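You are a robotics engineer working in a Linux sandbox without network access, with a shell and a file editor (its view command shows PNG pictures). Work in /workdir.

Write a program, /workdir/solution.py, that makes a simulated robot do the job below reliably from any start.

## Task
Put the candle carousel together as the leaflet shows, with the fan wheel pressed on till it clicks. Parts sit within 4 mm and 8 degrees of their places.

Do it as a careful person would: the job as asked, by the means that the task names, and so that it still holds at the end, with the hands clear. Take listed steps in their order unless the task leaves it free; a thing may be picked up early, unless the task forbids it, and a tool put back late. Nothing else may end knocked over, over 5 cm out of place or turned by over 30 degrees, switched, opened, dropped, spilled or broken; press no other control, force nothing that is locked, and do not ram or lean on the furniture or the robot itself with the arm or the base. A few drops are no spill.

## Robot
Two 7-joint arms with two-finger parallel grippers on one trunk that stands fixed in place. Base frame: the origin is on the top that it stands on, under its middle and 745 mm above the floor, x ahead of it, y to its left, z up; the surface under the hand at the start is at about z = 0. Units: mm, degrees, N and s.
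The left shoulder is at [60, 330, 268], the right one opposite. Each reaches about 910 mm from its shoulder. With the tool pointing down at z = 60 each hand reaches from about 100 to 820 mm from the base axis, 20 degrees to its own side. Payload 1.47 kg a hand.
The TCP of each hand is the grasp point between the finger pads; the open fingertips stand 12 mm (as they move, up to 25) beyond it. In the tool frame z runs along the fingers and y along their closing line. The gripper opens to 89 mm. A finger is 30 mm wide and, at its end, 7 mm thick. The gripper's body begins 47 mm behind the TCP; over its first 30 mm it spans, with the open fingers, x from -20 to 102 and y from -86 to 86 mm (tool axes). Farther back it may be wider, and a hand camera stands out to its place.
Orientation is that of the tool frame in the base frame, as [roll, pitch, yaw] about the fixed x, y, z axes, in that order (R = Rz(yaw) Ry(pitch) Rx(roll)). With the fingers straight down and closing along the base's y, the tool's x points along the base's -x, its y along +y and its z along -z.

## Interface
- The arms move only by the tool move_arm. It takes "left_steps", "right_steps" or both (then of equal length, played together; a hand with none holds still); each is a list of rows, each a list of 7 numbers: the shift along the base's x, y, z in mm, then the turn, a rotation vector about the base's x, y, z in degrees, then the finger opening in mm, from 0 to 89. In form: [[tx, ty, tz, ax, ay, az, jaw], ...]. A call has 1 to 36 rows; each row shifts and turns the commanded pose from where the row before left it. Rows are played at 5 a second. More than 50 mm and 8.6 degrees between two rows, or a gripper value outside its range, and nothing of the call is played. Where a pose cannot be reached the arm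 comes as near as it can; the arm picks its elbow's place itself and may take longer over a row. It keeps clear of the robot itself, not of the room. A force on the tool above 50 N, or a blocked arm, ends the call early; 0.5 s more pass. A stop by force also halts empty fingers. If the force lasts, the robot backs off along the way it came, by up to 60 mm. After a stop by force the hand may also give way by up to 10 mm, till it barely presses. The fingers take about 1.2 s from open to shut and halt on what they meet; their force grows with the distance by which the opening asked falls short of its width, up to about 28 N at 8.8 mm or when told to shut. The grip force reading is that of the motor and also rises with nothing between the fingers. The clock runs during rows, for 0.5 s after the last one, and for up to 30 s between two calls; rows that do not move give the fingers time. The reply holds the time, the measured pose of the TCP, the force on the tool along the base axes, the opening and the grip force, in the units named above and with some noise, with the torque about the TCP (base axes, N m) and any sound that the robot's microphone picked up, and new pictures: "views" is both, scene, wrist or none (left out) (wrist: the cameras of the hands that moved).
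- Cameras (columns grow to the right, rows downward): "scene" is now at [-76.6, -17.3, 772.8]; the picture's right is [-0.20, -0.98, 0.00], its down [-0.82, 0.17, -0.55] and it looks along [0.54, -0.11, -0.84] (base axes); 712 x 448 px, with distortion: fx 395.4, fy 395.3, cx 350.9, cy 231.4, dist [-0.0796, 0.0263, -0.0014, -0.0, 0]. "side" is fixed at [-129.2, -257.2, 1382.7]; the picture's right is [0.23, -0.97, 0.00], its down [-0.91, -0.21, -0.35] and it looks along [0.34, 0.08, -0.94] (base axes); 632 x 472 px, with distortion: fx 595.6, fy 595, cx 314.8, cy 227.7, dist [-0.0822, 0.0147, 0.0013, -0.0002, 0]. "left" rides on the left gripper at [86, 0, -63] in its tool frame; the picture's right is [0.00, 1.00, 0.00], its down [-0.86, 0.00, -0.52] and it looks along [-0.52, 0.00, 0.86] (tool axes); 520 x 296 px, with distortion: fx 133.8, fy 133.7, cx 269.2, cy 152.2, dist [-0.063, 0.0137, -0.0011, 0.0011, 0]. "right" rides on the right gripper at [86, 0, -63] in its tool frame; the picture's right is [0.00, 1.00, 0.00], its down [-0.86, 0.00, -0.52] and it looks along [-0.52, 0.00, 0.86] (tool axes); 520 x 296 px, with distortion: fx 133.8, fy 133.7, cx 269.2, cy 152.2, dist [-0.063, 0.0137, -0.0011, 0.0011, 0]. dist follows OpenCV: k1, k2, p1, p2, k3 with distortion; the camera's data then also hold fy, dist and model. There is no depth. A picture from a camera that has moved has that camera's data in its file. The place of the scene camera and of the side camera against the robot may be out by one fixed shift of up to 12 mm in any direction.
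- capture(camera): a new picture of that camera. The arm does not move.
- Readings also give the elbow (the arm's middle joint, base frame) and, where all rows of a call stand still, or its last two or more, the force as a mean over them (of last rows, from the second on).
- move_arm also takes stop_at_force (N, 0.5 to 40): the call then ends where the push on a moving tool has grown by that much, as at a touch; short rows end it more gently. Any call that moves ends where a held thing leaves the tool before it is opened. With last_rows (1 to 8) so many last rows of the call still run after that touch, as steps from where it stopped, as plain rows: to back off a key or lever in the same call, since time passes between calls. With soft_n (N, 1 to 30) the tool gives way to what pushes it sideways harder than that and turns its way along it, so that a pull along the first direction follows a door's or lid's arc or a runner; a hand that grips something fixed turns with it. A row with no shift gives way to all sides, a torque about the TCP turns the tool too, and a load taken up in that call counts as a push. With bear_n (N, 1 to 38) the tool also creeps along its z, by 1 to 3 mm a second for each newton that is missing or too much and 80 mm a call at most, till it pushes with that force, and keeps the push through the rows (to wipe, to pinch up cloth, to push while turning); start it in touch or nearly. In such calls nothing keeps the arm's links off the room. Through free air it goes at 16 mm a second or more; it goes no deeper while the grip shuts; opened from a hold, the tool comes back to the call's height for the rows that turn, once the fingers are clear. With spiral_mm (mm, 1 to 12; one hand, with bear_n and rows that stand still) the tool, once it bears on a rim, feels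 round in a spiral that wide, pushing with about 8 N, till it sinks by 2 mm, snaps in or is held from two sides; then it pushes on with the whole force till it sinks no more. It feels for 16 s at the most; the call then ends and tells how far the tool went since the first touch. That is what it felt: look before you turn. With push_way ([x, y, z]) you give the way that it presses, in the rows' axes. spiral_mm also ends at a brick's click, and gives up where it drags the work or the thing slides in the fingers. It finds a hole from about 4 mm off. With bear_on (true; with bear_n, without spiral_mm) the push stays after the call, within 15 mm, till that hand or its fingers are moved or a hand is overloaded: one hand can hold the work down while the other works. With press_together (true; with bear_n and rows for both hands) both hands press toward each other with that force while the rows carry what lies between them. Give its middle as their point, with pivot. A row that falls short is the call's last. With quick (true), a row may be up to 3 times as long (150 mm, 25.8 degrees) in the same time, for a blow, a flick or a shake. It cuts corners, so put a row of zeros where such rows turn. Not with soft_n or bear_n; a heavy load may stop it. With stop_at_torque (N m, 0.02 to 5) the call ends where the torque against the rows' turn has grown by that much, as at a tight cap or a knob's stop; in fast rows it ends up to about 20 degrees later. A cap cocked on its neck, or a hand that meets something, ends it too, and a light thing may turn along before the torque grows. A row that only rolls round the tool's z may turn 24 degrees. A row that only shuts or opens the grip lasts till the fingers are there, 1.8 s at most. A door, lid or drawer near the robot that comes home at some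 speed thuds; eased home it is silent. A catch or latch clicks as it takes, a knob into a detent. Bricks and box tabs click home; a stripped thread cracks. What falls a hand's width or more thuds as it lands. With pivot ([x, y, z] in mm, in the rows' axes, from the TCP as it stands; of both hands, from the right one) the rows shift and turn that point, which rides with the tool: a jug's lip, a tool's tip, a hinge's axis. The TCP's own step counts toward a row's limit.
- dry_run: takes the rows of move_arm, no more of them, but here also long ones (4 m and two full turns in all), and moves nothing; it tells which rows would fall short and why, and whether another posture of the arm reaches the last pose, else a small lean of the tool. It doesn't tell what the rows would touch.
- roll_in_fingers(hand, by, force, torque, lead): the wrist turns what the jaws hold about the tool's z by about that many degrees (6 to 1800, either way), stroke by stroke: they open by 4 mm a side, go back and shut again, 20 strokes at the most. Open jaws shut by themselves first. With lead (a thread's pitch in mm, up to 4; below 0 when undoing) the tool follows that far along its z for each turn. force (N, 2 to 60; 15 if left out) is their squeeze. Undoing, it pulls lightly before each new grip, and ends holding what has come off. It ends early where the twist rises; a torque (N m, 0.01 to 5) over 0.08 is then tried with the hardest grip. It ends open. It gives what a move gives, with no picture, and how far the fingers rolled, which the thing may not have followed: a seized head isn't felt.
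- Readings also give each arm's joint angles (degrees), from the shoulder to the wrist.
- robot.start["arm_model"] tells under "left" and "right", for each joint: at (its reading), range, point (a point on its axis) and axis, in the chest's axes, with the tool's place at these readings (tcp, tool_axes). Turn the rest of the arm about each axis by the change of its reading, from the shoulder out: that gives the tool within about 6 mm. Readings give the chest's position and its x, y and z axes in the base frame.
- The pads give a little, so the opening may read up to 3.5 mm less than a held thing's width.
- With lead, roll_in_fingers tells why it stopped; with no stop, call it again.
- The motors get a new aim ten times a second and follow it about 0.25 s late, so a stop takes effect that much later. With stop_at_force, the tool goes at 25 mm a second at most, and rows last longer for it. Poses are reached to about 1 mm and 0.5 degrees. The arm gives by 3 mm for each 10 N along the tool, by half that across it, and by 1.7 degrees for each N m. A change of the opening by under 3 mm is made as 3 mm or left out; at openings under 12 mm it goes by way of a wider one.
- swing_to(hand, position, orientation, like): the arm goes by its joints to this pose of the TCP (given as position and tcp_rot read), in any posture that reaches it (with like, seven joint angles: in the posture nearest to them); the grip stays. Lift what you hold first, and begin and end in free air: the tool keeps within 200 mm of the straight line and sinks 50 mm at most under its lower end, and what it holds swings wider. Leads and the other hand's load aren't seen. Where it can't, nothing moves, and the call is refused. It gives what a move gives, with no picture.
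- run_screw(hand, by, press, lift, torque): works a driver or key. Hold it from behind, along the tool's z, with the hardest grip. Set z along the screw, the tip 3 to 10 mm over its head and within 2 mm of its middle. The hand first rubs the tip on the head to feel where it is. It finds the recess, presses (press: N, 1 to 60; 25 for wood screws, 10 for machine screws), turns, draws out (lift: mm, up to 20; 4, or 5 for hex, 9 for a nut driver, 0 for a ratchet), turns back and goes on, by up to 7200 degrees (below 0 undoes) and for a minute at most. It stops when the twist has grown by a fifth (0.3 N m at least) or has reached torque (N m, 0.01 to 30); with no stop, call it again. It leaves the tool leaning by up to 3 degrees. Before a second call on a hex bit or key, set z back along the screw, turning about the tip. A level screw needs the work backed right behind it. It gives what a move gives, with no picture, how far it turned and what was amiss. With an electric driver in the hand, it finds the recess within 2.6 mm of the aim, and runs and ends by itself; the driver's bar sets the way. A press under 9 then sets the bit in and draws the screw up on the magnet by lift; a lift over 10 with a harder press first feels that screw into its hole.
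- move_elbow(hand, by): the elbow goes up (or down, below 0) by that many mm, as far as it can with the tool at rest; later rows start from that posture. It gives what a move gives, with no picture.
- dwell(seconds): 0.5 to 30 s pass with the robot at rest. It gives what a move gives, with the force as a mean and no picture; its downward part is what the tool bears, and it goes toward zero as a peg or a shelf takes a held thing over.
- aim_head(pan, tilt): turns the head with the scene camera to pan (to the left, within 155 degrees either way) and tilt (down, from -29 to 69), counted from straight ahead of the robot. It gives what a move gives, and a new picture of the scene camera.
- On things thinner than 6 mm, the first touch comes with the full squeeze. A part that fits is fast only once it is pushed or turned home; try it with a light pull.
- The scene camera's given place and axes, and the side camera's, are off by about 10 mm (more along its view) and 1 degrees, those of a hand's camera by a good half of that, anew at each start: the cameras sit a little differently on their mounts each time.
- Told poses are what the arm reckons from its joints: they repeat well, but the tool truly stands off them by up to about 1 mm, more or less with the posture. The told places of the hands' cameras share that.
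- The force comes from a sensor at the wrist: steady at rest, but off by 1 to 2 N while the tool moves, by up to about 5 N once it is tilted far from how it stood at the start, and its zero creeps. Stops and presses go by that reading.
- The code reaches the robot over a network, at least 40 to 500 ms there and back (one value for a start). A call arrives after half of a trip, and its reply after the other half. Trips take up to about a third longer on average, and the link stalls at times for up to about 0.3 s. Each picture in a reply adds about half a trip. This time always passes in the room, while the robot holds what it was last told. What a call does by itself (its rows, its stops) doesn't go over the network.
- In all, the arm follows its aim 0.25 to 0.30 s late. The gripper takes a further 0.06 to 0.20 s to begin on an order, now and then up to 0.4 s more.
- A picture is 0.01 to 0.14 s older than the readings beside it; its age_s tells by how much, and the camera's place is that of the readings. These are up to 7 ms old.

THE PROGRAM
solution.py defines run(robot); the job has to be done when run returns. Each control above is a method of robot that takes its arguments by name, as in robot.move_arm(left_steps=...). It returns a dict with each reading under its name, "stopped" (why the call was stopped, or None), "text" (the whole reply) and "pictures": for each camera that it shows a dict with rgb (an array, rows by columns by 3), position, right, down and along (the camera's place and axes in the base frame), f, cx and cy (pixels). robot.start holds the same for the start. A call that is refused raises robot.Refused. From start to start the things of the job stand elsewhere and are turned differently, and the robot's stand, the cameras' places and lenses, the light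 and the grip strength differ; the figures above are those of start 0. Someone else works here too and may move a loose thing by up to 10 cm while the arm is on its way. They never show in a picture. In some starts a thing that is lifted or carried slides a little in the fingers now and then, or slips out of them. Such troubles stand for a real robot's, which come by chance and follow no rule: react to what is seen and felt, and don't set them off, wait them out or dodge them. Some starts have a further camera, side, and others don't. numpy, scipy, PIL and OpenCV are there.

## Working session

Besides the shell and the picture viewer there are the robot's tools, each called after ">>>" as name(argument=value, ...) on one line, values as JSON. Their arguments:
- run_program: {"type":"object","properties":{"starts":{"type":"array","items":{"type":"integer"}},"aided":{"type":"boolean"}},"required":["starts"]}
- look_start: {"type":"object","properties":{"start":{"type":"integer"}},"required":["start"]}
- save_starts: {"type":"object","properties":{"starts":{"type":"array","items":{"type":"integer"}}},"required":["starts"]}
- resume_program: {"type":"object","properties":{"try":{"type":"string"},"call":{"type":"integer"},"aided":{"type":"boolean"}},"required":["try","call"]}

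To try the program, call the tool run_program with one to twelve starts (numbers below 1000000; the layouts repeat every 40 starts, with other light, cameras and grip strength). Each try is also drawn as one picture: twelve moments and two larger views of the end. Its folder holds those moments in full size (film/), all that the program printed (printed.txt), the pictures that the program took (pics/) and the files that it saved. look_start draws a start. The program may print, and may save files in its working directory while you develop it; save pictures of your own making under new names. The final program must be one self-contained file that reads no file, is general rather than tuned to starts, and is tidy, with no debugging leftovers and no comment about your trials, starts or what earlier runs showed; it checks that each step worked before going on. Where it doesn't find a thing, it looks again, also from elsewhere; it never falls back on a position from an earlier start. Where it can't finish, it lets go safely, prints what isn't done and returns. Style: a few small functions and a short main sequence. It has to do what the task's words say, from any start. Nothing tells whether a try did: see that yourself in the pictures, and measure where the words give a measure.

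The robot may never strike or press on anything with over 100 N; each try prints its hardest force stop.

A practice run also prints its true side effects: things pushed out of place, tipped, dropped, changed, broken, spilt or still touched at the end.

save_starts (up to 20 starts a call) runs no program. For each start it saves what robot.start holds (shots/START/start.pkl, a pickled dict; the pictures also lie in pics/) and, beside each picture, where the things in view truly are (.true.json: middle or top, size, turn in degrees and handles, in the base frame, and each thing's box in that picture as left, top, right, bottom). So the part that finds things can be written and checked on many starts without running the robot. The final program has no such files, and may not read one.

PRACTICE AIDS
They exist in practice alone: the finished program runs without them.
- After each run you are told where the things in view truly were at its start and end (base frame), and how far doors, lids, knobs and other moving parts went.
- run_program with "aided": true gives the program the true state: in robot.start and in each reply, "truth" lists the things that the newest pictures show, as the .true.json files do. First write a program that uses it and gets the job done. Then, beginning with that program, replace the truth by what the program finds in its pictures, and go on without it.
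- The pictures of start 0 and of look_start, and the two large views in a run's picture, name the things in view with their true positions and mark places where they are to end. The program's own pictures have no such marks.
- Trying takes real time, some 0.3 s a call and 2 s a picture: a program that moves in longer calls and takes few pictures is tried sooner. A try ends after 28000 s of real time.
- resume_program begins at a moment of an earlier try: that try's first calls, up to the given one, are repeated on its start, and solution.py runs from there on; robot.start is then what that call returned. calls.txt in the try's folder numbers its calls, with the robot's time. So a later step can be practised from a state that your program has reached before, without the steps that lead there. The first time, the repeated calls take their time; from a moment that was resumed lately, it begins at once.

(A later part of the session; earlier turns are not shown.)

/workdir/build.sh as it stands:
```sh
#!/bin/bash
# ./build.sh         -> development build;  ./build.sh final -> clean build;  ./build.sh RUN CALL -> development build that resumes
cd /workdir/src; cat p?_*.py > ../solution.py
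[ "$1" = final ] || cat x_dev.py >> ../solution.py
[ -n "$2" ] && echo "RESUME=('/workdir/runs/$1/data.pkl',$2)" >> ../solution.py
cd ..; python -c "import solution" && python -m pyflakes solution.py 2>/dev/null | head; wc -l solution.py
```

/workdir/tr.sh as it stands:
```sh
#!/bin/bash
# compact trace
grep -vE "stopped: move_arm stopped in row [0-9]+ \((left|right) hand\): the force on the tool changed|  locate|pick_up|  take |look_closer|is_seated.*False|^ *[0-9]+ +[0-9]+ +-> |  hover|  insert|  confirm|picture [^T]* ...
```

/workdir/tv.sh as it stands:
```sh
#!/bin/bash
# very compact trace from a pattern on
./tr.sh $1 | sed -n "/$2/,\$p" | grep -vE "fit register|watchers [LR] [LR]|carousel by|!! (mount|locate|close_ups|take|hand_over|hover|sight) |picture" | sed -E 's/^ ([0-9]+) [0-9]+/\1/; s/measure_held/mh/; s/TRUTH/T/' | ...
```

```bash
cd /workdir; grep -n -A28 "crown slipped" runs/041_start224/trace.txt | cut -c1-210 | head -60; grep -c "slipped" runs/0{36,37,41}_*/printed.txt | tr '\n' ' '; cat runs/0{36,37,41,42}_*/printed.txt | grep Trouble | sort | uniq -c | sort -rn
```

```text
312: 330  435     !! travel the crown slipped out
313: 330  435     !! hover the crown slipped out
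314: 330  435   !! mount the crown slipped out
315- 330  435 mount crown
316- 330  435   locate crown
317- 330  435     look_closer crown[ 290.1 -316.6   10.2   -0.     0.2   59.9] s0.85
318- 331  436       stopped: swing_to stopped (left hand): the held thing left the tool; the commanded pose is now the measured one
319- 331  436       !! travel the left hand was held up: stopped (left hand): the held thing left the tool; the commanded pose is now the measured one
320- 331  436       !! close_ups the left hand was held up: stopped (left hand): the held thing left the tool; the commanded pose is now the measured one
321- 331  436       !! look_closer the left hand was held up: stopped (left hand): the held thing left the tool; the commanded pose is now the measured one
322- 331  436     !! locate the left hand was held up: stopped (left hand): the held thing left the tool; the commanded pose is now the measured one
323- 331  436   !! mount the left hand was held up: stopped (left hand): the held thing left the tool; the commanded pose is now the measured one
324- 331  436 mount crown
325- 331  436   locate crown
326- 331  436     look_closer crown[ 290.1 -316.6   10.2   -0.     0.2   59.9] s0.85
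327- 335  440       picture 75 R [ 283.8 -352.2  138.7  180.    30.   -76.2] 
328- 337  441       picture 76 R [ 305.  -279.2  138.7 -179.9   30.    43.6] 
329- 337  441       levelled crown[ 289.7 -314.3   10.2    2.1   -1.    56.1] s-0.38 -> crown[ 289.5 -314.4   11.4    0.    -0.    54.9] s-0.38
330- 337  442       find crown vane[ 154.9 -549.1   23.5  171.2   -0.9   -1.1] s0.57 vane[ 395.1 -546.9    5.9  -78.3   -2.7  -11.1] s0.62 vane[ 550.4 -466.6    4.4  -78.1   -5.6  -99.3] s0.62 -> crown[ 294.5 -
331- 337  442       levelled crown[ 294.5 -281.4   32.6  -11.7   15.7   52.3] s0.61 -> crown[ 294.5 -281.4   32.6  -11.7   15.7   52.3] s0.61
332- 339  444       picture 77 R [ 324.8 -299.5  163.4  179.8   30.1  -14.7] 
333- 341  445       picture 78 R [ 269.9 -245.7  163.3 -179.8   29.9  105.5] 
334- 341  445       levelled crown[ 294.9 -281.2   32.9  -11.8   15.2   52.2] s0.79 -> crown[ 294.9 -281.2   32.9  -11.8   15.2   52.2] s0.79
335- 341  445      -> crown[ 294.9 -281.2   32.9  -11.8   15.2   52.2] s0.79
336- 341  445    -> crown[ 294.9 -281.2   32.9  -11.8   15.2   52.2] s0.79
337- 341  445   is_seated crown[ 294.9 -281.2   32.9  -11.8   15.2   52.2] s0.79 -> False
338- 341  445   pick_up crown[ 294.9 -281.2   32.9  -11.8   15.2   52.2] s0.79 crown
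339- 341  446     plan_pick crown[ 294.9 -281.2   32.9  -11.8   15.2   52.2] s0.79 crown -> cost 2.1 w24 tip[39.5 -0.  -8. ] z[-0.2 -0.  -1. ] lean 11 L
340- 343  447     take L crown[ 294.9 -281.2   32.9  -11.8   15.2   52.2] s0.79 cost 2.1 w24 tip[39.5 -0.  -8. ] z[-0.2 -0.  -1. ] lean 11
341- 348  451       picture 79 L [ 315.1 -306.1  104.6  172.8   -7.8  -66.3] 
342- 348  451       fit take [ 0.3  0.4  0.   0.   0.1 -0.1] 0.67
runs/036_start200/printed.txt:3 runs/036_start201/printed.txt:0 runs/036_start202/printed.txt:0 runs/036_start203/printed.txt:0 runs/036_start204/printed.txt:0 runs/036_start205/printed.txt:0 runs/036_start206/printed.txt:0 runs/036_start207/printed.txt:0 runs/036_start208/printed.txt:0 runs/036_start209/printed.txt:0 runs/037_start210/printed.txt:1 runs/037_start211/printed.txt:0 runs/037_start212/printed.txt:0 runs/037_start213/printed.txt:0 runs/037_start214/printed.txt:0 runs/037_start215/printed.txt:0 runs/037_start216/printed.txt:0 runs/037_start217/printed.txt:0 runs/037_start218/printed.txt:0 runs/037_start219/printed.txt:0 runs/037_start240/printed.txt:0 runs/041_start220/printed.txt:1 runs/041_start221/printed.txt:0 runs/041_start222/printed.txt:0 runs/041_start223/printed.txt:0 runs/041_start224/printed.txt:1 runs/041_start225/printed.txt:0 runs/041_start226/printed.txt:0 runs/041_start227/printed.txt:0 runs/041_start228/printed.txt:0 runs/041_start229/printed.txt:0      22 Trouble: there is no room to grip the vane
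     18 Trouble: there is no room to grip the post
      7 Trouble: the other hand cannot take the vane
      7 Trouble: no finial is to be seen
      3 Trouble: the vane slipped out
      3 Trouble: no free way for the left hand
      2 Trouble: the other hand cannot take the finial
      2 Trouble: the crown slipped out
      1 Trouble: the vane is upside down
      1 Trouble: the vane does not go in
      1 Trouble: the post slipped out
      1 Trouble: the other hand cannot take the snowman
      1 Trouble: the left hand was held up: stopped (left hand): the held thing left the tool; the commanded pose is now the measured one
      1 Trouble: the fingers missed the crown: they stood at 38 mm
```

```bash
cd /workdir; ./build.sh
```

```text
1893 solution.py
```

>>> run_program(starts=[230,231,232,233,234,235,236,237,238,239])

```text
start 230: the program ran to its end; ended at 1973 s after 834 calls; force stops 0; side effects: none; picture: runs/043_start230/film.png
truly, at the start (base frame, mm): carousel base middle [323.0, -57.0, 9.0], turned -90.0 degrees; red turntable middle [451.0, 125.0, 87.0], turned -94.0 degrees; wooden fir middle [249.0, 290.0, 31.0], turned -159.0 degrees; wooden snowman middle [340.0, 326.0, 28.0], turned 137.0 degrees; wooden bell middle [292.0, 352.0, 25.0], turned -85.0 degrees; turned post middle [488.0, 218.0, 71.0], turned -94.0 degrees; red candle middle [348.0, 107.0, 41.0], turned -94.0 degrees; turned post middle [462.0, 275.0, 71.0], turned -94.0 degrees; red candle middle [352.0, 167.0, 41.0], turned -94.0 degrees; turned post middle [423.0, 222.0, 71.0], turned -94.0 degrees; red candle middle [356.0, 227.0, 41.0], turned -94.0 degrees; green crown piece middle [251.0, -266.0, 31.0], turned -31.0 degrees; fan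 vane middle [203.0, -415.0, 29.0], turned 89.0 degrees; fan vane middle [247.0, -415.0, 29.0], turned 89.0 degrees; fan vane middle [291.0, -415.0, 29.0], turned 89.0 degrees; fan vane middle [150.0, -485.0, 9.0], turned 78.0 degrees
truly, at the end (base frame, mm): carousel base middle [324.0, -57.0, 9.0], turned -90.0 degrees; red turntable middle [324.0, -57.0, 84.0], turned -90.0 degrees; wooden fir middle [340.0, -84.0, 56.0], turned 142.0 degrees; wooden snowman middle [339.0, -31.0, 53.0], turned 120.0 degrees; wooden bell middle [293.0, -58.0, 49.0], turned 90.0 degrees; turned post middle [291.0, -113.0, 68.0], turned -145.0 degrees; red candle middle [365.0, 15.0, 41.0], turned -109.0 degrees; turned post middle [292.0, -1.0, 68.0], turned -48.0 degrees; red candle middle [365.0, -130.0, 41.0], turned -105.0 degrees; turned post middle [388.0, -58.0, 68.0], turned -149.0 degrees; red candle middle [240.0, -57.0, 41.0], turned 137.0 degrees; green crown piece middle [317.0, -45.0, 123.0], turned 30.0 degrees; fan vane middle [383.0, -91.0, 181.0], turned -30.0 degrees; fan vane middle [265.0, -23.0, 181.0], turned 150.0 degrees; fan vane middle [265.0, -91.0, 181.0], turned -150.0 degrees; fan vane middle [382.0, -24.0, 181.0], turned 30.0 degrees
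Trouble: the turntable slipped out
Trouble: the other hand cannot take the vane
The carousel is complete.
calls 834 pics 171 real 1273 cpu 148 built 19

start 231: the program ran to its end; ended at 1873 s after 865 calls; force stops 0; side effects: none; picture: runs/043_start231/film.png
truly, at the start (base frame, mm): carousel base middle [390.0, -54.0, 9.0], turned -84.0 degrees; red turntable middle [470.0, 130.0, 87.0], turned -90.0 degrees; wooden fir middle [278.0, 366.0, 10.0], turned 153.0 degrees; wooden snowman middle [236.0, 173.0, 28.0], turned -7.0 degrees; wooden bell middle [228.0, 294.0, 25.0], turned 97.0 degrees; turned post middle [500.0, 225.0, 71.0], turned -90.0 degrees; red candle middle [368.0, 105.0, 41.0], turned -90.0 degrees; turned post middle [470.0, 280.0, 71.0], turned -90.0 degrees; red candle middle [368.0, 165.0, 41.0], turned -90.0 degrees; turned post middle [435.0, 225.0, 71.0], turned -90.0 degrees; red candle middle [368.0, 225.0, 41.0], turned -90.0 degrees; green crown piece middle [347.0, -253.0, 31.0], turned -30.0 degrees; fan vane middle [300.0, -402.0, 29.0], turned 90.0 degrees; fan vane middle [387.0, -511.0, 9.0], turned -167.0 degrees; fan vane middle [388.0, -402.0, 29.0], turned 90.0 degrees; fan vane middle [241.0, -473.0, 6.0], turned -101.0 degrees
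truly, at the end (base frame, mm): carousel base middle [390.0, -54.0, 9.0], turned -84.0 degrees; red turntable middle [390.0, -54.0, 84.0], turned -81.0 degrees; wooden fir middle [410.0, -78.0, 56.0], turned 113.0 degrees; wooden snowman middle [402.0, -25.0, 53.0], turned 5.0 degrees; wooden bell middle [360.0, -59.0, 49.0], turned -100.0 degrees; turned post middle [364.0, -112.0, 68.0], turned -137.0 degrees; red candle middle [425.0, 22.0, 41.0], turned -99.0 degrees; turned post middle [353.0, -2.0, 68.0], turned 12.0 degrees; red candle middle [438.0, -122.0, 41.0], turned -90.0 degrees; turned post middle [454.0, -48.0, 68.0], turned -148.0 degrees; red candle middle [307.0, -62.0, 41.0], turned 144.0 degrees; green crown piece middle [405.0, -53.0, 123.0], turned -85.0 degrees; fan vane middle [398.0, -122.0, 181.0], turned -84.0 degrees; fan vane middle [446.0, -15.0, 181.0], turned 36.0 degrees; fan vane middle [335.0, -94.0, 181.0], turned -144.0 degrees; fan vane middle [452.0, -82.0, 181.0], turned -24.0 degrees
Trouble: there is no room to grip the vane
Trouble: the other hand cannot take the finial
The carousel is complete.
calls 865 pics 171 real 1284 cpu 193 built 19

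start 232: the program ran to its end; ended at 1864 s after 918 calls; force stops 0; side effects: none; picture: runs/043_start232/film.png
truly, at the start (base frame, mm): carousel base middle [345.0, -60.0, 9.0], turned -90.0 degrees; red turntable middle [461.0, 116.0, 87.0], turned -94.0 degrees; wooden fir middle [208.0, 173.0, 10.0], turned 91.0 degrees; wooden snowman middle [311.0, 372.0, 28.0], turned -149.0 degrees; wooden bell middle [223.0, 245.0, 25.0], turned -15.0 degrees; turned post middle [497.0, 209.0, 71.0], turned -94.0 degrees; red candle middle [358.0, 98.0, 41.0], turned -94.0 degrees; turned post middle [471.0, 266.0, 71.0], turned -94.0 degrees; red candle middle [362.0, 158.0, 41.0], turned -94.0 degrees; turned post middle [432.0, 213.0, 71.0], turned -94.0 degrees; red candle middle [366.0, 218.0, 41.0], turned -94.0 degrees; green crown piece middle [347.0, -253.0, 31.0], turned -30.0 degrees; fan vane middle [205.0, -451.0, 9.0], turned -103.0 degrees; fan vane middle [366.0, -528.0, 9.0], turned -98.0 degrees; fan vane middle [388.0, -402.0, 29.0], turned 90.0 degrees; fan vane middle [250.0, -484.0, 11.0], turned 112.0 degrees
truly, at the end (base frame, mm): carousel base middle [345.0, -60.0, 9.0], turned -90.0 degrees; red turntable middle [345.0, -60.0, 84.0], turned -88.0 degrees; wooden fir middle [361.0, -86.0, 56.0], turned -1.0 degrees; wooden snowman middle [360.0, -33.0, 53.0], turned -98.0 degrees; wooden bell middle [315.0, -61.0, 49.0], turned -127.0 degrees; turned post middle [313.0, -116.0, 68.0], turned -147.0 degrees; red candle middle [387.0, 12.0, 41.0], turned -108.0 degrees; turned post middle [313.0, -5.0, 68.0], turned 12.0 degrees; red candle middle [387.0, -132.0, 41.0], turned -103.0 degrees; turned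 post middle [409.0, -60.0, 68.0], turned -127.0 degrees; red candle middle [262.0, -60.0, 41.0], turned 137.0 degrees; green crown piece middle [338.0, -49.0, 123.0], turned 30.0 degrees; fan vane middle [286.0, -27.0, 181.0], turned 151.0 degrees; fan vane middle [344.0, 8.0, 181.0], turned 91.0 degrees; fan vane middle [287.0, -95.0, 181.0], turned -149.0 degrees; fan vane middle [404.0, -94.0, 181.0], turned -29.0 degrees
Trouble: the vane is upside down
Trouble: the other hand cannot take the vane
Trouble: the other hand cannot take the finial
The carousel is complete.
calls 918 pics 182 real 1294 cpu 191 built 19

start 233: the program ran to its end; ended at 1776 s after 929 calls; force stops 0; side effects: none; picture: runs/043_start233/film.png
truly, at the start (base frame, mm): carousel base middle [334.0, -113.0, 9.0], turned -93.0 degrees; red turntable middle [420.0, 80.0, 87.0], turned -90.0 degrees; wooden fir middle [150.0, -89.0, 31.0], turned 24.0 degrees; wooden snowman middle [491.0, 255.0, 28.0], turned -91.0 degrees; wooden bell middle [239.0, 292.0, 25.0], turned 123.0 degrees; turned post middle [450.0, 175.0, 71.0], turned -90.0 degrees; red candle middle [318.0, 55.0, 41.0], turned -90.0 degrees; turned post middle [420.0, 230.0, 71.0], turned -90.0 degrees; red candle middle [318.0, 115.0, 41.0], turned -90.0 degrees; turned post middle [385.0, 175.0, 71.0], turned -90.0 degrees; red candle middle [318.0, 175.0, 41.0], turned -90.0 degrees; green crown piece middle [261.0, -301.0, 31.0], turned -29.0 degrees; fan vane middle [284.0, -563.0, 9.0], turned -33.0 degrees; fan vane middle [253.0, -414.0, 19.0], turned 10.0 degrees; fan vane middle [582.0, -478.0, 9.0], turned -26.0 degrees; fan vane middle [462.0, -147.0, 11.0], turned 79.0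 degrees
truly, at the end (base frame, mm): carousel base middle [334.0, -113.0, 9.0], turned -93.0 degrees; red turntable middle [334.0, -113.0, 84.0], turned -96.0 degrees; wooden fir middle [347.0, -141.0, 56.0], turned 12.0 degrees; wooden snowman middle [352.0, -88.0, 53.0], turned -88.0 degrees; wooden bell middle [303.0, -110.0, 49.0], turned -50.0 degrees; turned post middle [298.0, -166.0, 68.0], turned -141.0 degrees; red candle middle [371.0, -187.0, 41.0], turned -97.0 degrees; turned post middle [305.0, -56.0, 68.0], turned 13.0 degrees; red candle middle [380.0, -43.0, 41.0], turned -98.0 degrees; turned post middle [398.0, -117.0, 68.0], turned -151.0 degrees; red candle middle [251.0, -108.0, 41.0], turned 132.0 degrees; green crown piece middle [328.0, -101.0, 123.0], turned 27.0 degrees; fan vane middle [278.0, -76.0, 181.0], turned 146.0 degrees; fan vane middle [395.0, -83.0, 181.0], turned 26.0 degrees; fan vane middle [339.0, -45.0, 181.0], turned 86.0 degrees; fan vane middle [273.0, -143.0, 181.0], turned -154.0 degrees
Trouble: the vane is upside down
Trouble: the other hand cannot take the vane
The carousel is complete.
calls 929 pics 190 real 1218 cpu 164 built 19

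start 234: the program ran to its end; ended at 1579 s after 772 calls; force stops 0; side effects: none; picture: runs/043_start234/film.png
truly, at the start (base frame, mm): carousel base middle [331.0, -55.0, 9.0], turned -92.0 degrees; red turntable middle [420.0, 130.0, 87.0], turned -90.0 degrees; wooden fir middle [522.0, 220.0, 31.0], turned 0.0 degrees; wooden snowman middle [204.0, 145.0, 28.0], turned -118.0 degrees; wooden bell middle [332.0, 370.0, 25.0], turned -51.0 degrees; turned post middle [450.0, 225.0, 71.0], turned -90.0 degrees; red candle middle [318.0, 105.0, 41.0], turned -90.0 degrees; turned post middle [420.0, 280.0, 71.0], turned -90.0 degrees; red candle middle [318.0, 165.0, 41.0], turned -90.0 degrees; turned post middle [385.0, 225.0, 71.0], turned -90.0 degrees; red candle middle [318.0, 225.0, 41.0], turned -90.0 degrees; green crown piece middle [257.0, -242.0, 31.0], turned -29.0 degrees; fan vane middle [181.0, -487.0, 11.0], turned 102.0 degrees; fan vane middle [257.0, -391.0, 29.0], turned 91.0 degrees; fan vane middle [345.0, -528.0, 9.0], turned -114.0 degrees; fan vane middle [345.0, -389.0, 29.0], turned 91.0 degrees
truly, at the end (base frame, mm): carousel base middle [332.0, -55.0, 9.0], turned -92.0 degrees; red turntable middle [332.0, -55.0, 84.0], turned 149.0 degrees; wooden fir middle [347.0, -81.0, 56.0], turned -122.0 degrees; wooden snowman middle [348.0, -28.0, 53.0], turned 60.0 degrees; wooden bell middle [301.0, -54.0, 49.0], turned 130.0 degrees; turned post middle [298.0, -109.0, 68.0], turned -148.0 degrees; red candle middle [376.0, 16.0, 41.0], turned -102.0 degrees; turned post middle [302.0, 2.0, 68.0], turned -38.0 degrees; red candle middle [371.0, -128.0, 41.0], turned -104.0 degrees; turned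 post middle [396.0, -57.0, 68.0], turned -154.0 degrees; red candle middle [249.0, -52.0, 41.0], turned 135.0 degrees; green crown piece middle [325.0, -42.0, 123.0], turned 28.0 degrees; fan vane middle [335.0, 13.0, 181.0], turned 88.0 degrees; fan vane middle [275.0, -18.0, 181.0], turned 147.0 degrees; fan vane middle [390.0, -90.0, 181.0], turned -32.0 degrees; fan vane middle [272.0, -86.0, 181.0], turned -153.0 degrees
Trouble: the left hand was held up: stopped in row 1 (left hand): the arm was blocked; the commanded pose is now the measured one
The carousel is complete.
calls 772 pics 162 real 1082 cpu 137 built 19

start 235: the program ran to its end; ended at 1596 s after 790 calls; force stops 0; side effects: cc block is still touched; picture: runs/043_start235/film.png
truly, at the start (base frame, mm): carousel base middle [388.0, -70.0, 9.0], turned -91.0 degrees; red turntable middle [468.0, 128.0, 87.0], turned -91.0 degrees; wooden fir middle [226.0, 242.0, 31.0], turned -54.0 degrees; wooden snowman middle [372.0, 375.0, 11.0], turned -174.0 degrees; wooden bell middle [543.0, 315.0, 25.0], turned -122.0 degrees; turned post middle [500.0, 223.0, 71.0], turned -91.0 degrees; red candle middle [366.0, 105.0, 41.0], turned -91.0 degrees; turned post middle [471.0, 278.0, 71.0], turned -91.0 degrees; red candle middle [367.0, 165.0, 41.0], turned -91.0 degrees; turned post middle [435.0, 224.0, 71.0], turned -91.0 degrees; red candle middle [368.0, 225.0, 41.0], turned -91.0 degrees; green crown piece middle [347.0, -253.0, 31.0], turned -30.0 degrees; fan vane middle [205.0, -368.0, 9.0], turned -98.0 degrees; fan vane middle [344.0, -402.0, 29.0], turned 90.0 degrees; fan vane middle [383.0, -501.0, 9.0], turned -179.0 degrees; fan vane middle [592.0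, -376.0, 9.0], turned 52.0 degrees
truly, at the end (base frame, mm): carousel base middle [388.0, -70.0, 9.0], turned -91.0 degrees; red turntable middle [389.0, -70.0, 84.0], turned -90.0 degrees; wooden fir middle [404.0, -96.0, 56.0], turned -75.0 degrees; wooden snowman middle [404.0, -49.0, 54.0], turned 15.0 degrees; wooden bell middle [358.0, -70.0, 49.0], turned 36.0 degrees; turned post middle [356.0, -125.0, 68.0], turned -150.0 degrees; red candle middle [431.0, 2.0, 41.0], turned -98.0 degrees; turned post middle [357.0, -14.0, 68.0], turned -19.0 degrees; red candle middle [429.0, -142.0, 41.0], turned -95.0 degrees; turned post middle [453.0, -70.0, 68.0], turned -142.0 degrees; red candle middle [305.0, -69.0, 41.0], turned 140.0 degrees; green crown piece middle [382.0, -58.0, 123.0], turned 29.0 degrees; fan vane middle [330.0, -36.0, 181.0], turned 150.0 degrees; fan vane middle [330.0, -103.0, 181.0], turned -151.0 degrees; fan vane middle [425.0, 44.0, 28.0], turned -128.0 degrees; fan vane middle [448.0, -37.0, 181.0], turned 29.0 degrees
Trouble: there is no room to grip the finial
A view is left out: no free way for the left hand
A view is left out: no free way for the left hand
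A view is left out: no free way for the left hand
A view is left out: no free way for the left hand
A view is left out: no free way for the left hand
A view is left out: no free way for the left hand
A view is left out: no free way for the left hand
A view is left out: no free way for the left hand
A view is left out: no free way for the left hand
A view is left out: no free way for the left hand
A view is left out: no free way for the left hand
A view is left out: no free way for the left hand
^^^^^^^^^^^^^^^^^^^^^^^^^^^^^^^^^^^^^^^^^
  File "solution.py", line 1839, in w
    try: r=f(*a,**k)
           ~^^^^^^^^
  File "solution.py", line 612, in find
    for where in search(kind, views, low, high)[:kinds.count(kind) + 2]]
                 ~~~~~~^^^^^^^^^^^^^^^^^^^^^^^^
  File "solution.py", line 567, in search
    poses = guesses(kind, views, low, high, 100 if fixed else 600)
  File "solution.py", line 547, in guesses
    best = np.argsort(-odds)[:max(50, (odds > .1).sum())]
                                      ^^^^^^^^^^^^^^^
AttributeError: 'bool' object has no attribute 'sum'

calls 790 pics 159 real 1193 cpu 164 built 18

start 236: the program ran to its end; ended at 1543 s after 793 calls; force stops 0; side effects: none; picture: runs/043_start236/film.png
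truly, at the start (base frame, mm): carousel base middle [367.0, -66.0, 9.0], turned -92.0 degrees; red turntable middle [176.0, 111.0, 80.0], turned 69.0 degrees; wooden fir middle [512.0, 11.0, 31.0], turned -77.0 degrees; wooden snowman middle [503.0, 347.0, 28.0], turned 107.0 degrees; wooden bell middle [349.0, 327.0, 25.0], turned -125.0 degrees; turned post middle [481.0, 235.0, 71.0], turned -88.0 degrees; red candle middle [354.0, 109.0, 41.0], turned -88.0 degrees; turned post middle [448.0, 288.0, 71.0], turned -88.0 degrees; red candle middle [351.0, 169.0, 41.0], turned -88.0 degrees; turned post middle [416.0, 232.0, 71.0], turned -88.0 degrees; red candle middle [349.0, 229.0, 41.0], turned -88.0 degrees; green crown piece middle [347.0, -253.0, 31.0], turned -30.0 degrees; fan vane middle [300.0, -402.0, 29.0], turned 90.0 degrees; fan vane middle [344.0, -402.0, 29.0], turned 90.0 degrees; fan vane middle [335.0, -524.0, 9.0], turned -143.0 degrees; fan vane middle [616.0, -380.0, 9.0], turned -47.0 degrees
truly, at the end (base frame, mm): carousel base middle [367.0, -66.0, 9.0], turned -92.0 degrees; red turntable middle [368.0, -66.0, 84.0], turned 27.0 degrees; wooden fir middle [382.0, -93.0, 56.0], turned -11.0 degrees; wooden snowman middle [384.0, -40.0, 53.0], turned 113.0 degrees; wooden bell middle [337.0, -64.0, 49.0], turned -19.0 degrees; turned post middle [333.0, -120.0, 68.0], turned -139.0 degrees; red candle middle [412.0, 5.0, 41.0], turned -96.0 degrees; turned post middle [337.0, -9.0, 68.0], turned -17.0 degrees; red candle middle [406.0, -140.0, 41.0], turned -104.0 degrees; turned post middle [432.0, -68.0, 68.0], turned -153.0 degrees; red candle middle [284.0, -63.0, 41.0], turned 140.0 degrees; green crown piece middle [361.0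, -53.0, 123.0], turned 27.0 degrees; fan vane middle [365.0, -134.0, 181.0], turned -92.0 degrees; fan vane middle [307.0, -97.0, 181.0], turned -153.0 degrees; fan vane middle [428.0, -34.0, 181.0], turned 28.0 degrees; fan vane middle [310.0, -30.0, 181.0], turned 148.0 degrees
The carousel is complete.
calls 793 pics 162 real 1105 cpu 140 built 19

start 237: the program ran to its end; ended at 1871 s after 949 calls; force stops 0; side effects: none; picture: runs/043_start237/film.png
truly, at the start (base frame, mm): carousel base middle [314.0, -67.0, 9.0], turned -90.0 degrees; red turntable middle [326.0, 400.0, 80.0], turned 10.0 degrees; wooden fir middle [553.0, 254.0, 31.0], turned 160.0 degrees; wooden snowman middle [206.0, 121.0, 28.0], turned -172.0 degrees; wooden bell middle [487.0, 357.0, 25.0], turned -20.0 degrees; turned post middle [500.0, 225.0, 71.0], turned -90.0 degrees; red candle middle [368.0, 105.0, 41.0], turned -90.0 degrees; turned post middle [470.0, 280.0, 71.0], turned -90.0 degrees; red candle middle [368.0, 165.0, 41.0], turned -90.0 degrees; turned post middle [435.0, 225.0, 71.0], turned -90.0 degrees; red candle middle [368.0, 225.0, 41.0], turned -90.0 degrees; green crown piece middle [347.0, -253.0, 31.0], turned -30.0 degrees; fan vane middle [257.0, -502.0, 9.0], turned 152.0 degrees; fan vane middle [344.0, -402.0, 29.0], turned 90.0 degrees; fan vane middle [388.0, -402.0, 29.0], turned 90.0 degrees; fan vane middle [191.0, -398.0, 9.0], turned 138.0 degrees
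truly, at the end (base frame, mm): carousel base middle [314.0, -67.0, 9.0], turned -90.0 degrees; red turntable middle [314.0, -67.0, 84.0], turned -93.0 degrees; wooden fir middle [328.0, -95.0, 56.0], turned 104.0 degrees; wooden snowman middle [331.0, -41.0, 53.0], turned 179.0 degrees; wooden bell middle [284.0, -65.0, 49.0], turned 158.0 degrees; turned post middle [282.0, -123.0, 68.0], turned -135.0 degrees; red candle middle [355.0, -139.0, 41.0], turned -95.0 degrees; turned post middle [282.0, -11.0, 68.0], turned -44.0 degrees; red candle middle [357.0, 4.0, 41.0], turned -97.0 degrees; turned post middle [378.0, -67.0, 68.0], turned -141.0 degrees; red candle middle [231.0, -67.0, 41.0], turned 140.0 degrees; green crown piece middle [308.0, -55.0, 123.0], turned 30.0 degrees; fan vane middle [373.0, -33.0, 181.0], turned 30.0 degrees; fan vane middle [256.0, -101.0, 181.0], turned -150.0 degrees; fan vane middle [316.0, -135.0, 181.0], turned -89.0 degrees; fan vane middle [314.0, 1.0, 181.0], turned 91.0 degrees
The carousel is complete.
calls 949 pics 172 real 1262 cpu 144 built 19

start 238: the program ran to its end; ended at 1846 s after 941 calls; force stops 0; side effects: none; picture: runs/043_start238/film.png
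truly, at the start (base frame, mm): carousel base middle [363.0, -58.0, 9.0], turned -84.0 degrees; red turntable middle [470.0, 130.0, 87.0], turned -90.0 degrees; wooden fir middle [278.0, 329.0, 31.0], turned 92.0 degrees; wooden snowman middle [252.0, 106.0, 28.0], turned -159.0 degrees; wooden bell middle [201.0, 52.0, 25.0], turned -152.0 degrees; turned post middle [500.0, 225.0, 71.0], turned -90.0 degrees; red candle middle [368.0, 105.0, 41.0], turned -90.0 degrees; turned post middle [470.0, 280.0, 71.0], turned -90.0 degrees; red candle middle [368.0, 165.0, 41.0], turned -90.0 degrees; turned post middle [435.0, 225.0, 71.0], turned -90.0 degrees; red candle middle [368.0, 225.0, 41.0], turned -90.0 degrees; green crown piece middle [347.0, -253.0, 31.0], turned -30.0 degrees; fan vane middle [300.0, -402.0, 29.0], turned 90.0 degrees; fan vane middle [457.0, -388.0, 17.0], turned -16.0 degrees; fan vane middle [193.0, -451.0, 9.0], turned -129.0 degrees; fan vane middle [368.0, -524.0, 9.0], turned -140.0 degrees
truly, at the end (base frame, mm): carousel base middle [363.0, -58.0, 9.0], turned -84.0 degrees; red turntable middle [363.0, -58.0, 84.0], turned -83.0 degrees; wooden fir middle [381.0, -83.0, 56.0], turned -18.0 degrees; wooden snowman middle [375.0, -30.0, 53.0], turned 95.0 degrees; wooden bell middle [332.0, -62.0, 49.0], turned 107.0 degrees; turned post middle [337.0, -116.0, 68.0], turned -145.0 degrees; red candle middle [412.0, -125.0, 41.0], turned -88.0 degrees; turned post middle [325.0, -6.0, 68.0], turned 14.0 degrees; red candle middle [397.0, 18.0, 41.0], turned -99.0 degrees; turned post middle [426.0, -51.0, 68.0], turned -131.0 degrees; red candle middle [280.0, -66.0, 41.0], turned 142.0 degrees; green crown piece middle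 [355.0, -47.0, 123.0], turned 36.0 degrees; fan vane middle [308.0, -98.0, 181.0], turned -143.0 degrees; fan vane middle [371.0, -125.0, 181.0], turned -83.0 degrees; fan vane middle [301.0, -31.0, 181.0], turned 156.0 degrees; fan vane middle [425.0, -85.0, 181.0], turned -23.0 degrees
Trouble: the other hand cannot take the vane
Trouble: there is no place for the hands to meet
Trouble: there is no place for the hands to meet
Trouble: the other hand cannot take the vane
Trouble: the finial slipped out
The carousel is complete.
calls 941 pics 179 real 1338 cpu 205 built 19

start 239: the program ran to its end; ended at 1593 s after 786 calls; force stops 0; side effects: none; picture: runs/043_start239/film.png
truly, at the start (base frame, mm): carousel base middle [346.0, -61.0, 9.0], turned -96.0 degrees; red turntable middle [470.0, 130.0, 87.0], turned -90.0 degrees; wooden fir middle [248.0, 323.0, 31.0], turned 102.0 degrees; wooden snowman middle [443.0, 370.0, 28.0], turned 33.0 degrees; wooden bell middle [298.0, 358.0, 25.0], turned -177.0 degrees; turned post middle [500.0, 225.0, 71.0], turned -90.0 degrees; red candle middle [368.0, 105.0, 41.0], turned -90.0 degrees; turned post middle [470.0, 280.0, 71.0], turned -90.0 degrees; red candle middle [368.0, 165.0, 41.0], turned -90.0 degrees; turned post middle [435.0, 225.0, 71.0], turned -90.0 degrees; red candle middle [368.0, 225.0, 41.0], turned -90.0 degrees; green crown piece middle [347.0, -253.0, 31.0], turned -30.0 degrees; fan vane middle [213.0, -399.0, 9.0], turned -108.0 degrees; fan vane middle [344.0, -402.0, 29.0], turned 90.0 degrees; fan vane middle [396.0, -506.0, 9.0], turned -177.0 degrees; fan vane middle [432.0, -402.0, 29.0], turned 90.0 degrees
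truly, at the end (base frame, mm): carousel base middle [346.0, -61.0, 9.0], turned -96.0 degrees; red turntable middle [346.0, -61.0, 84.0], turned -96.0 degrees; wooden fir middle [358.0, -89.0, 56.0], turned 48.0 degrees; wooden snowman middle [364.0, -36.0, 53.0], turned 55.0 degrees; wooden bell middle [315.0, -57.0, 49.0], turned 13.0 degrees; turned post middle [308.0, -112.0, 68.0], turned -143.0 degrees; red candle middle [394.0, 7.0, 41.0], turned -100.0 degrees; turned post middle [320.0, -2.0, 68.0], turned -30.0 degrees; red candle middle [379.0, -137.0, 41.0], turned -98.0 degrees; turned post middle [410.0, -68.0, 68.0], turned -153.0 degrees; red candle middle [263.0, -52.0, 41.0], turned 137.0 degrees; green crown piece middle [340.0, -48.0, 123.0], turned 24.0 degrees; fan vane middle [291.0, -21.0, 181.0], turned 144.0 degrees; fan vane middle [284.0, -88.0, 181.0], turned -156.0 degrees; fan vane middle [353.0, 7.0, 181.0], turned 84.0 degrees; fan vane middle [339.0, -128.0, 181.0], turned -96.0 degrees
The carousel is complete.
calls 786 pics 164 real 1124 cpu 136 built 19
```

View /workdir/runs/043_start235/film.png

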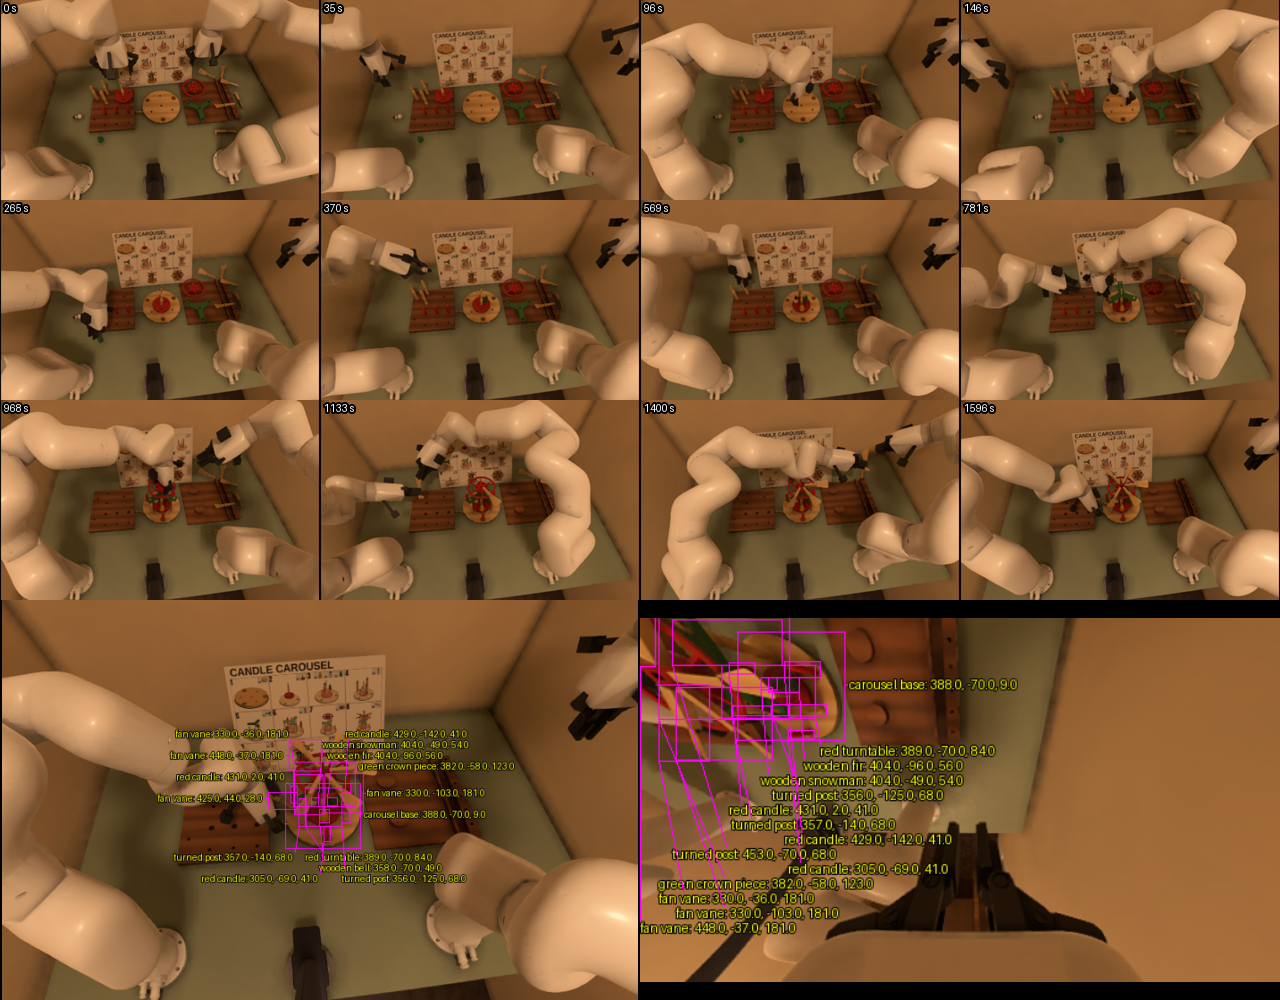

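```bash
cd /workdir; ./tv.sh 043_start235 "mount snowman" | head -24 | cut -c1-200; echo ......; grep -n "mount finial" runs/043_start235/trace.txt | head -3; awk '/mount finial/{f=1} f' runs/043_start235/trace.txt | cut -c1-220 | head -70
```

```text
138 mount snowman
138 roundabout R 9 5 1 0.0s
152 seen snowman[371.5 346.6 15.1 98. -5.4 177.6] s0.61
152 plan -> cost 6.2 w25 tip[8.9 0. 16.9] z[0.9 0. 0.3] lean 12 L
157 fit take [0. 0.3 0. 0. 0. 0.2] 0.47
160 hold L w24.2 [0.3 0. 0.1 -89.7 0. -32.9] 
161 hand_over L snowman
169 hold L w24.2 [-0.5 0.3 0.6 0. 0.9 0.1] 
mh-> 169 fit take [-0. 0.1 0.3 0.7 0.5 0. ] 0.59
172 hold R w17.2 [-0.1 0.1 0.5 -58.1 0.3 -68.7] 
183 hold R w17.2 [-0.8 0. 0.7 0.1 0.2 0.1] 
mh-> 0.10 189 seen snowman[402.7 -44.5 23.3 0. 0. 64.1] s0.22
189 SEATED
189 mount bell
201 seen bell[543.9 314.4 0.9 0. 0. -175.6] s0.68
201 seen finial[550.2 317.1 1.3 -6. 9.6 173.1] s0.51
201 plan -> cost 3.1 w19 tip[1.6 0. 16.8] z[-0.3 0. 0.9] lean 20 L
206 fit take [0.1 0.1 0. 0. 0. 0. ] 0.44
209 hold L w19.1 [0.2 0. 0.1 50.8 0. 141. ] 
217 hold L w19.1 [-0. 0.1 0.3 0. 0.1 0. ] 
mh-> 220 SHORT L [-0.3 0.3 -5.4 0.2 0.1 0.1] [59.4 17. 0.2 126.7 -34.4 35.1 -78.2]
0.04 224 seen bell[358.8 -69.6 24.3 0. 0. -167.4] s0.65
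224 SEATED
224 mount post
......
709: 770 1123 mount finial
727: 784 1153 mount finial
 770 1123 mount finial
 770 1123   locate finial
 770 1123     look_closer finial[372.1  74.2   5.7  89.1  55.9  -7.7] s0.49
 775 1130       picture 158 L [436.1  95.9 170.7 179.9  30.2  32.8] 
 779 1134       picture 159 L [ 383.6   98.5  182.  -179.9   -9.8 -107. ] 
 779 1134       levelled finial[372.4  75.    5.9  90.4  60.4  -6.4] s0.46 -> finial[372.4  75.    5.9  90.4  60.4  -6.4] s0.46
 779 1135       find finial vane[388.8 -90.  168.    0.    0.  -90.3] s1.00 vane[389.  -50.  168.   -0.   -0.   89.7] s1.00 vane[406.1 -80.1 168.    0.   -0.  -30.3] s1.00 -> finial[372.5  75.    7.2 -93.7 -30.7 174.8] s
 779 1135       levelled finial[372.5  75.    7.2 -93.7 -30.7 174.8] s0.49 -> finial[372.5  75.    7.2 -93.7 -30.7 174.8] s0.49
 779 1135      -> finial[372.5  75.    7.2 -93.7 -30.7 174.8] s0.49
 779 1135    -> finial[372.5  75.    7.2 -93.7 -30.7 174.8] s0.49
 779 1135   is_seated finial[372.5  75.    7.2 -93.7 -30.7 174.8] s0.49 -> False
 779 1135   pick_up finial[372.5  75.    7.2 -93.7 -30.7 174.8] s0.49 finial
 779 1141     !! plan_pick there is no room to grip the finial
 779 1141     shove finial[372.5  75.    7.2 -93.7 -30.7 174.8] s0.49
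 784 1153       stopped: move_arm stopped in row 12 (left hand): the force on the tool changed by as much as was asked; the commanded pose now lies on the row's line, as far along as t
 784 1153       heard: thud
 784 1153     !! pick_up there is no room to grip the finial
 784 1153   !! mount there is no room to grip the finial
 784 1153 mount finial
 784 1153   locate finial
 784 1153     look_closer finial[372.5  75.    7.2 -93.7 -30.7 174.8] s0.49
 784 1154       roundabout L 0 5 None 0.1s
 784 1154       !! travel no free way for the left hand
 784 1155       roundabout L 0 5 None 0.0s
 784 1155       !! travel no free way for the left hand
 784 1156       roundabout L 0 5 None 0.1s
 784 1156       !! travel no free way for the left hand
 784 1157       roundabout L 0 5 None 0.1s
 784 1157       !! travel no free way for the left hand
 784 1158       roundabout L 0 5 None 0.1s
 784 1158       !! travel no free way for the left hand
 784 1159     roundabout L 0 5 None 0.1s
 784 1159     !! travel no free way for the left hand
 784 1160     roundabout L 0 5 None 0.0s
 784 1160     !! travel no free way for the left hand
 784 1161     roundabout L 0 5 None 0.0s
 784 1161     !! travel no free way for the left hand
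 784 1163     roundabout L 0 5 None 0.1s
 784 1163     !! travel no free way for the left hand
 784 1164     roundabout L 0 5 None 0.0s
 784 1164     !! travel no free way for the left hand
 784 1165     roundabout L 0 5 None 0.1s
 784 1165     !! travel no free way for the left hand
 784 1167     roundabout L 0 5 None 0.1s
 784 1167     !! travel no free way for the left hand
 785 1176     roundabout L 0 5 None 0.1s
 785 1176     !! travel no free way for the left hand
 785 1177     roundabout L 0 5 None 0.1s
 785 1177     !! travel no free way for the left hand
 786 1180     roundabout L 0 5 None 0.1s
 786 1180     !! travel no free way for the left hand
 786 1181     roundabout L 0 5 None 0.0s
 786 1181     !! travel no free way for the left hand
 787 1184     roundabout L 0 5 None 0.0s
 787 1184     !! travel no free way for the left hand
 787 1184     roundabout L 0 5 None 0.0s
 787 1184     !! travel no free way for the left hand
 788 1187     roundabout L 0 5 None 0.0s
 788 1187     !! travel no free way for the left hand
 788 1187     roundabout L 0 5 None 0.0s
 788 1187     !! travel no free way for the left hand
 789 1190     roundabout L 0 5 None 0.0s
 789 1190     !! travel no free way for the left hand
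 789 1190     roundabout L 0 5 None 0.0s
 789 1190     !! travel no free way for the left hand
 790 1193     roundabout L 0 5 None 0.0s
 790 1193     !! travel no free way for the left hand
 790 1193     find_parts 
 790 1193 Traceback (most recent call last):
  File "solution.py", line 1891, in run
```

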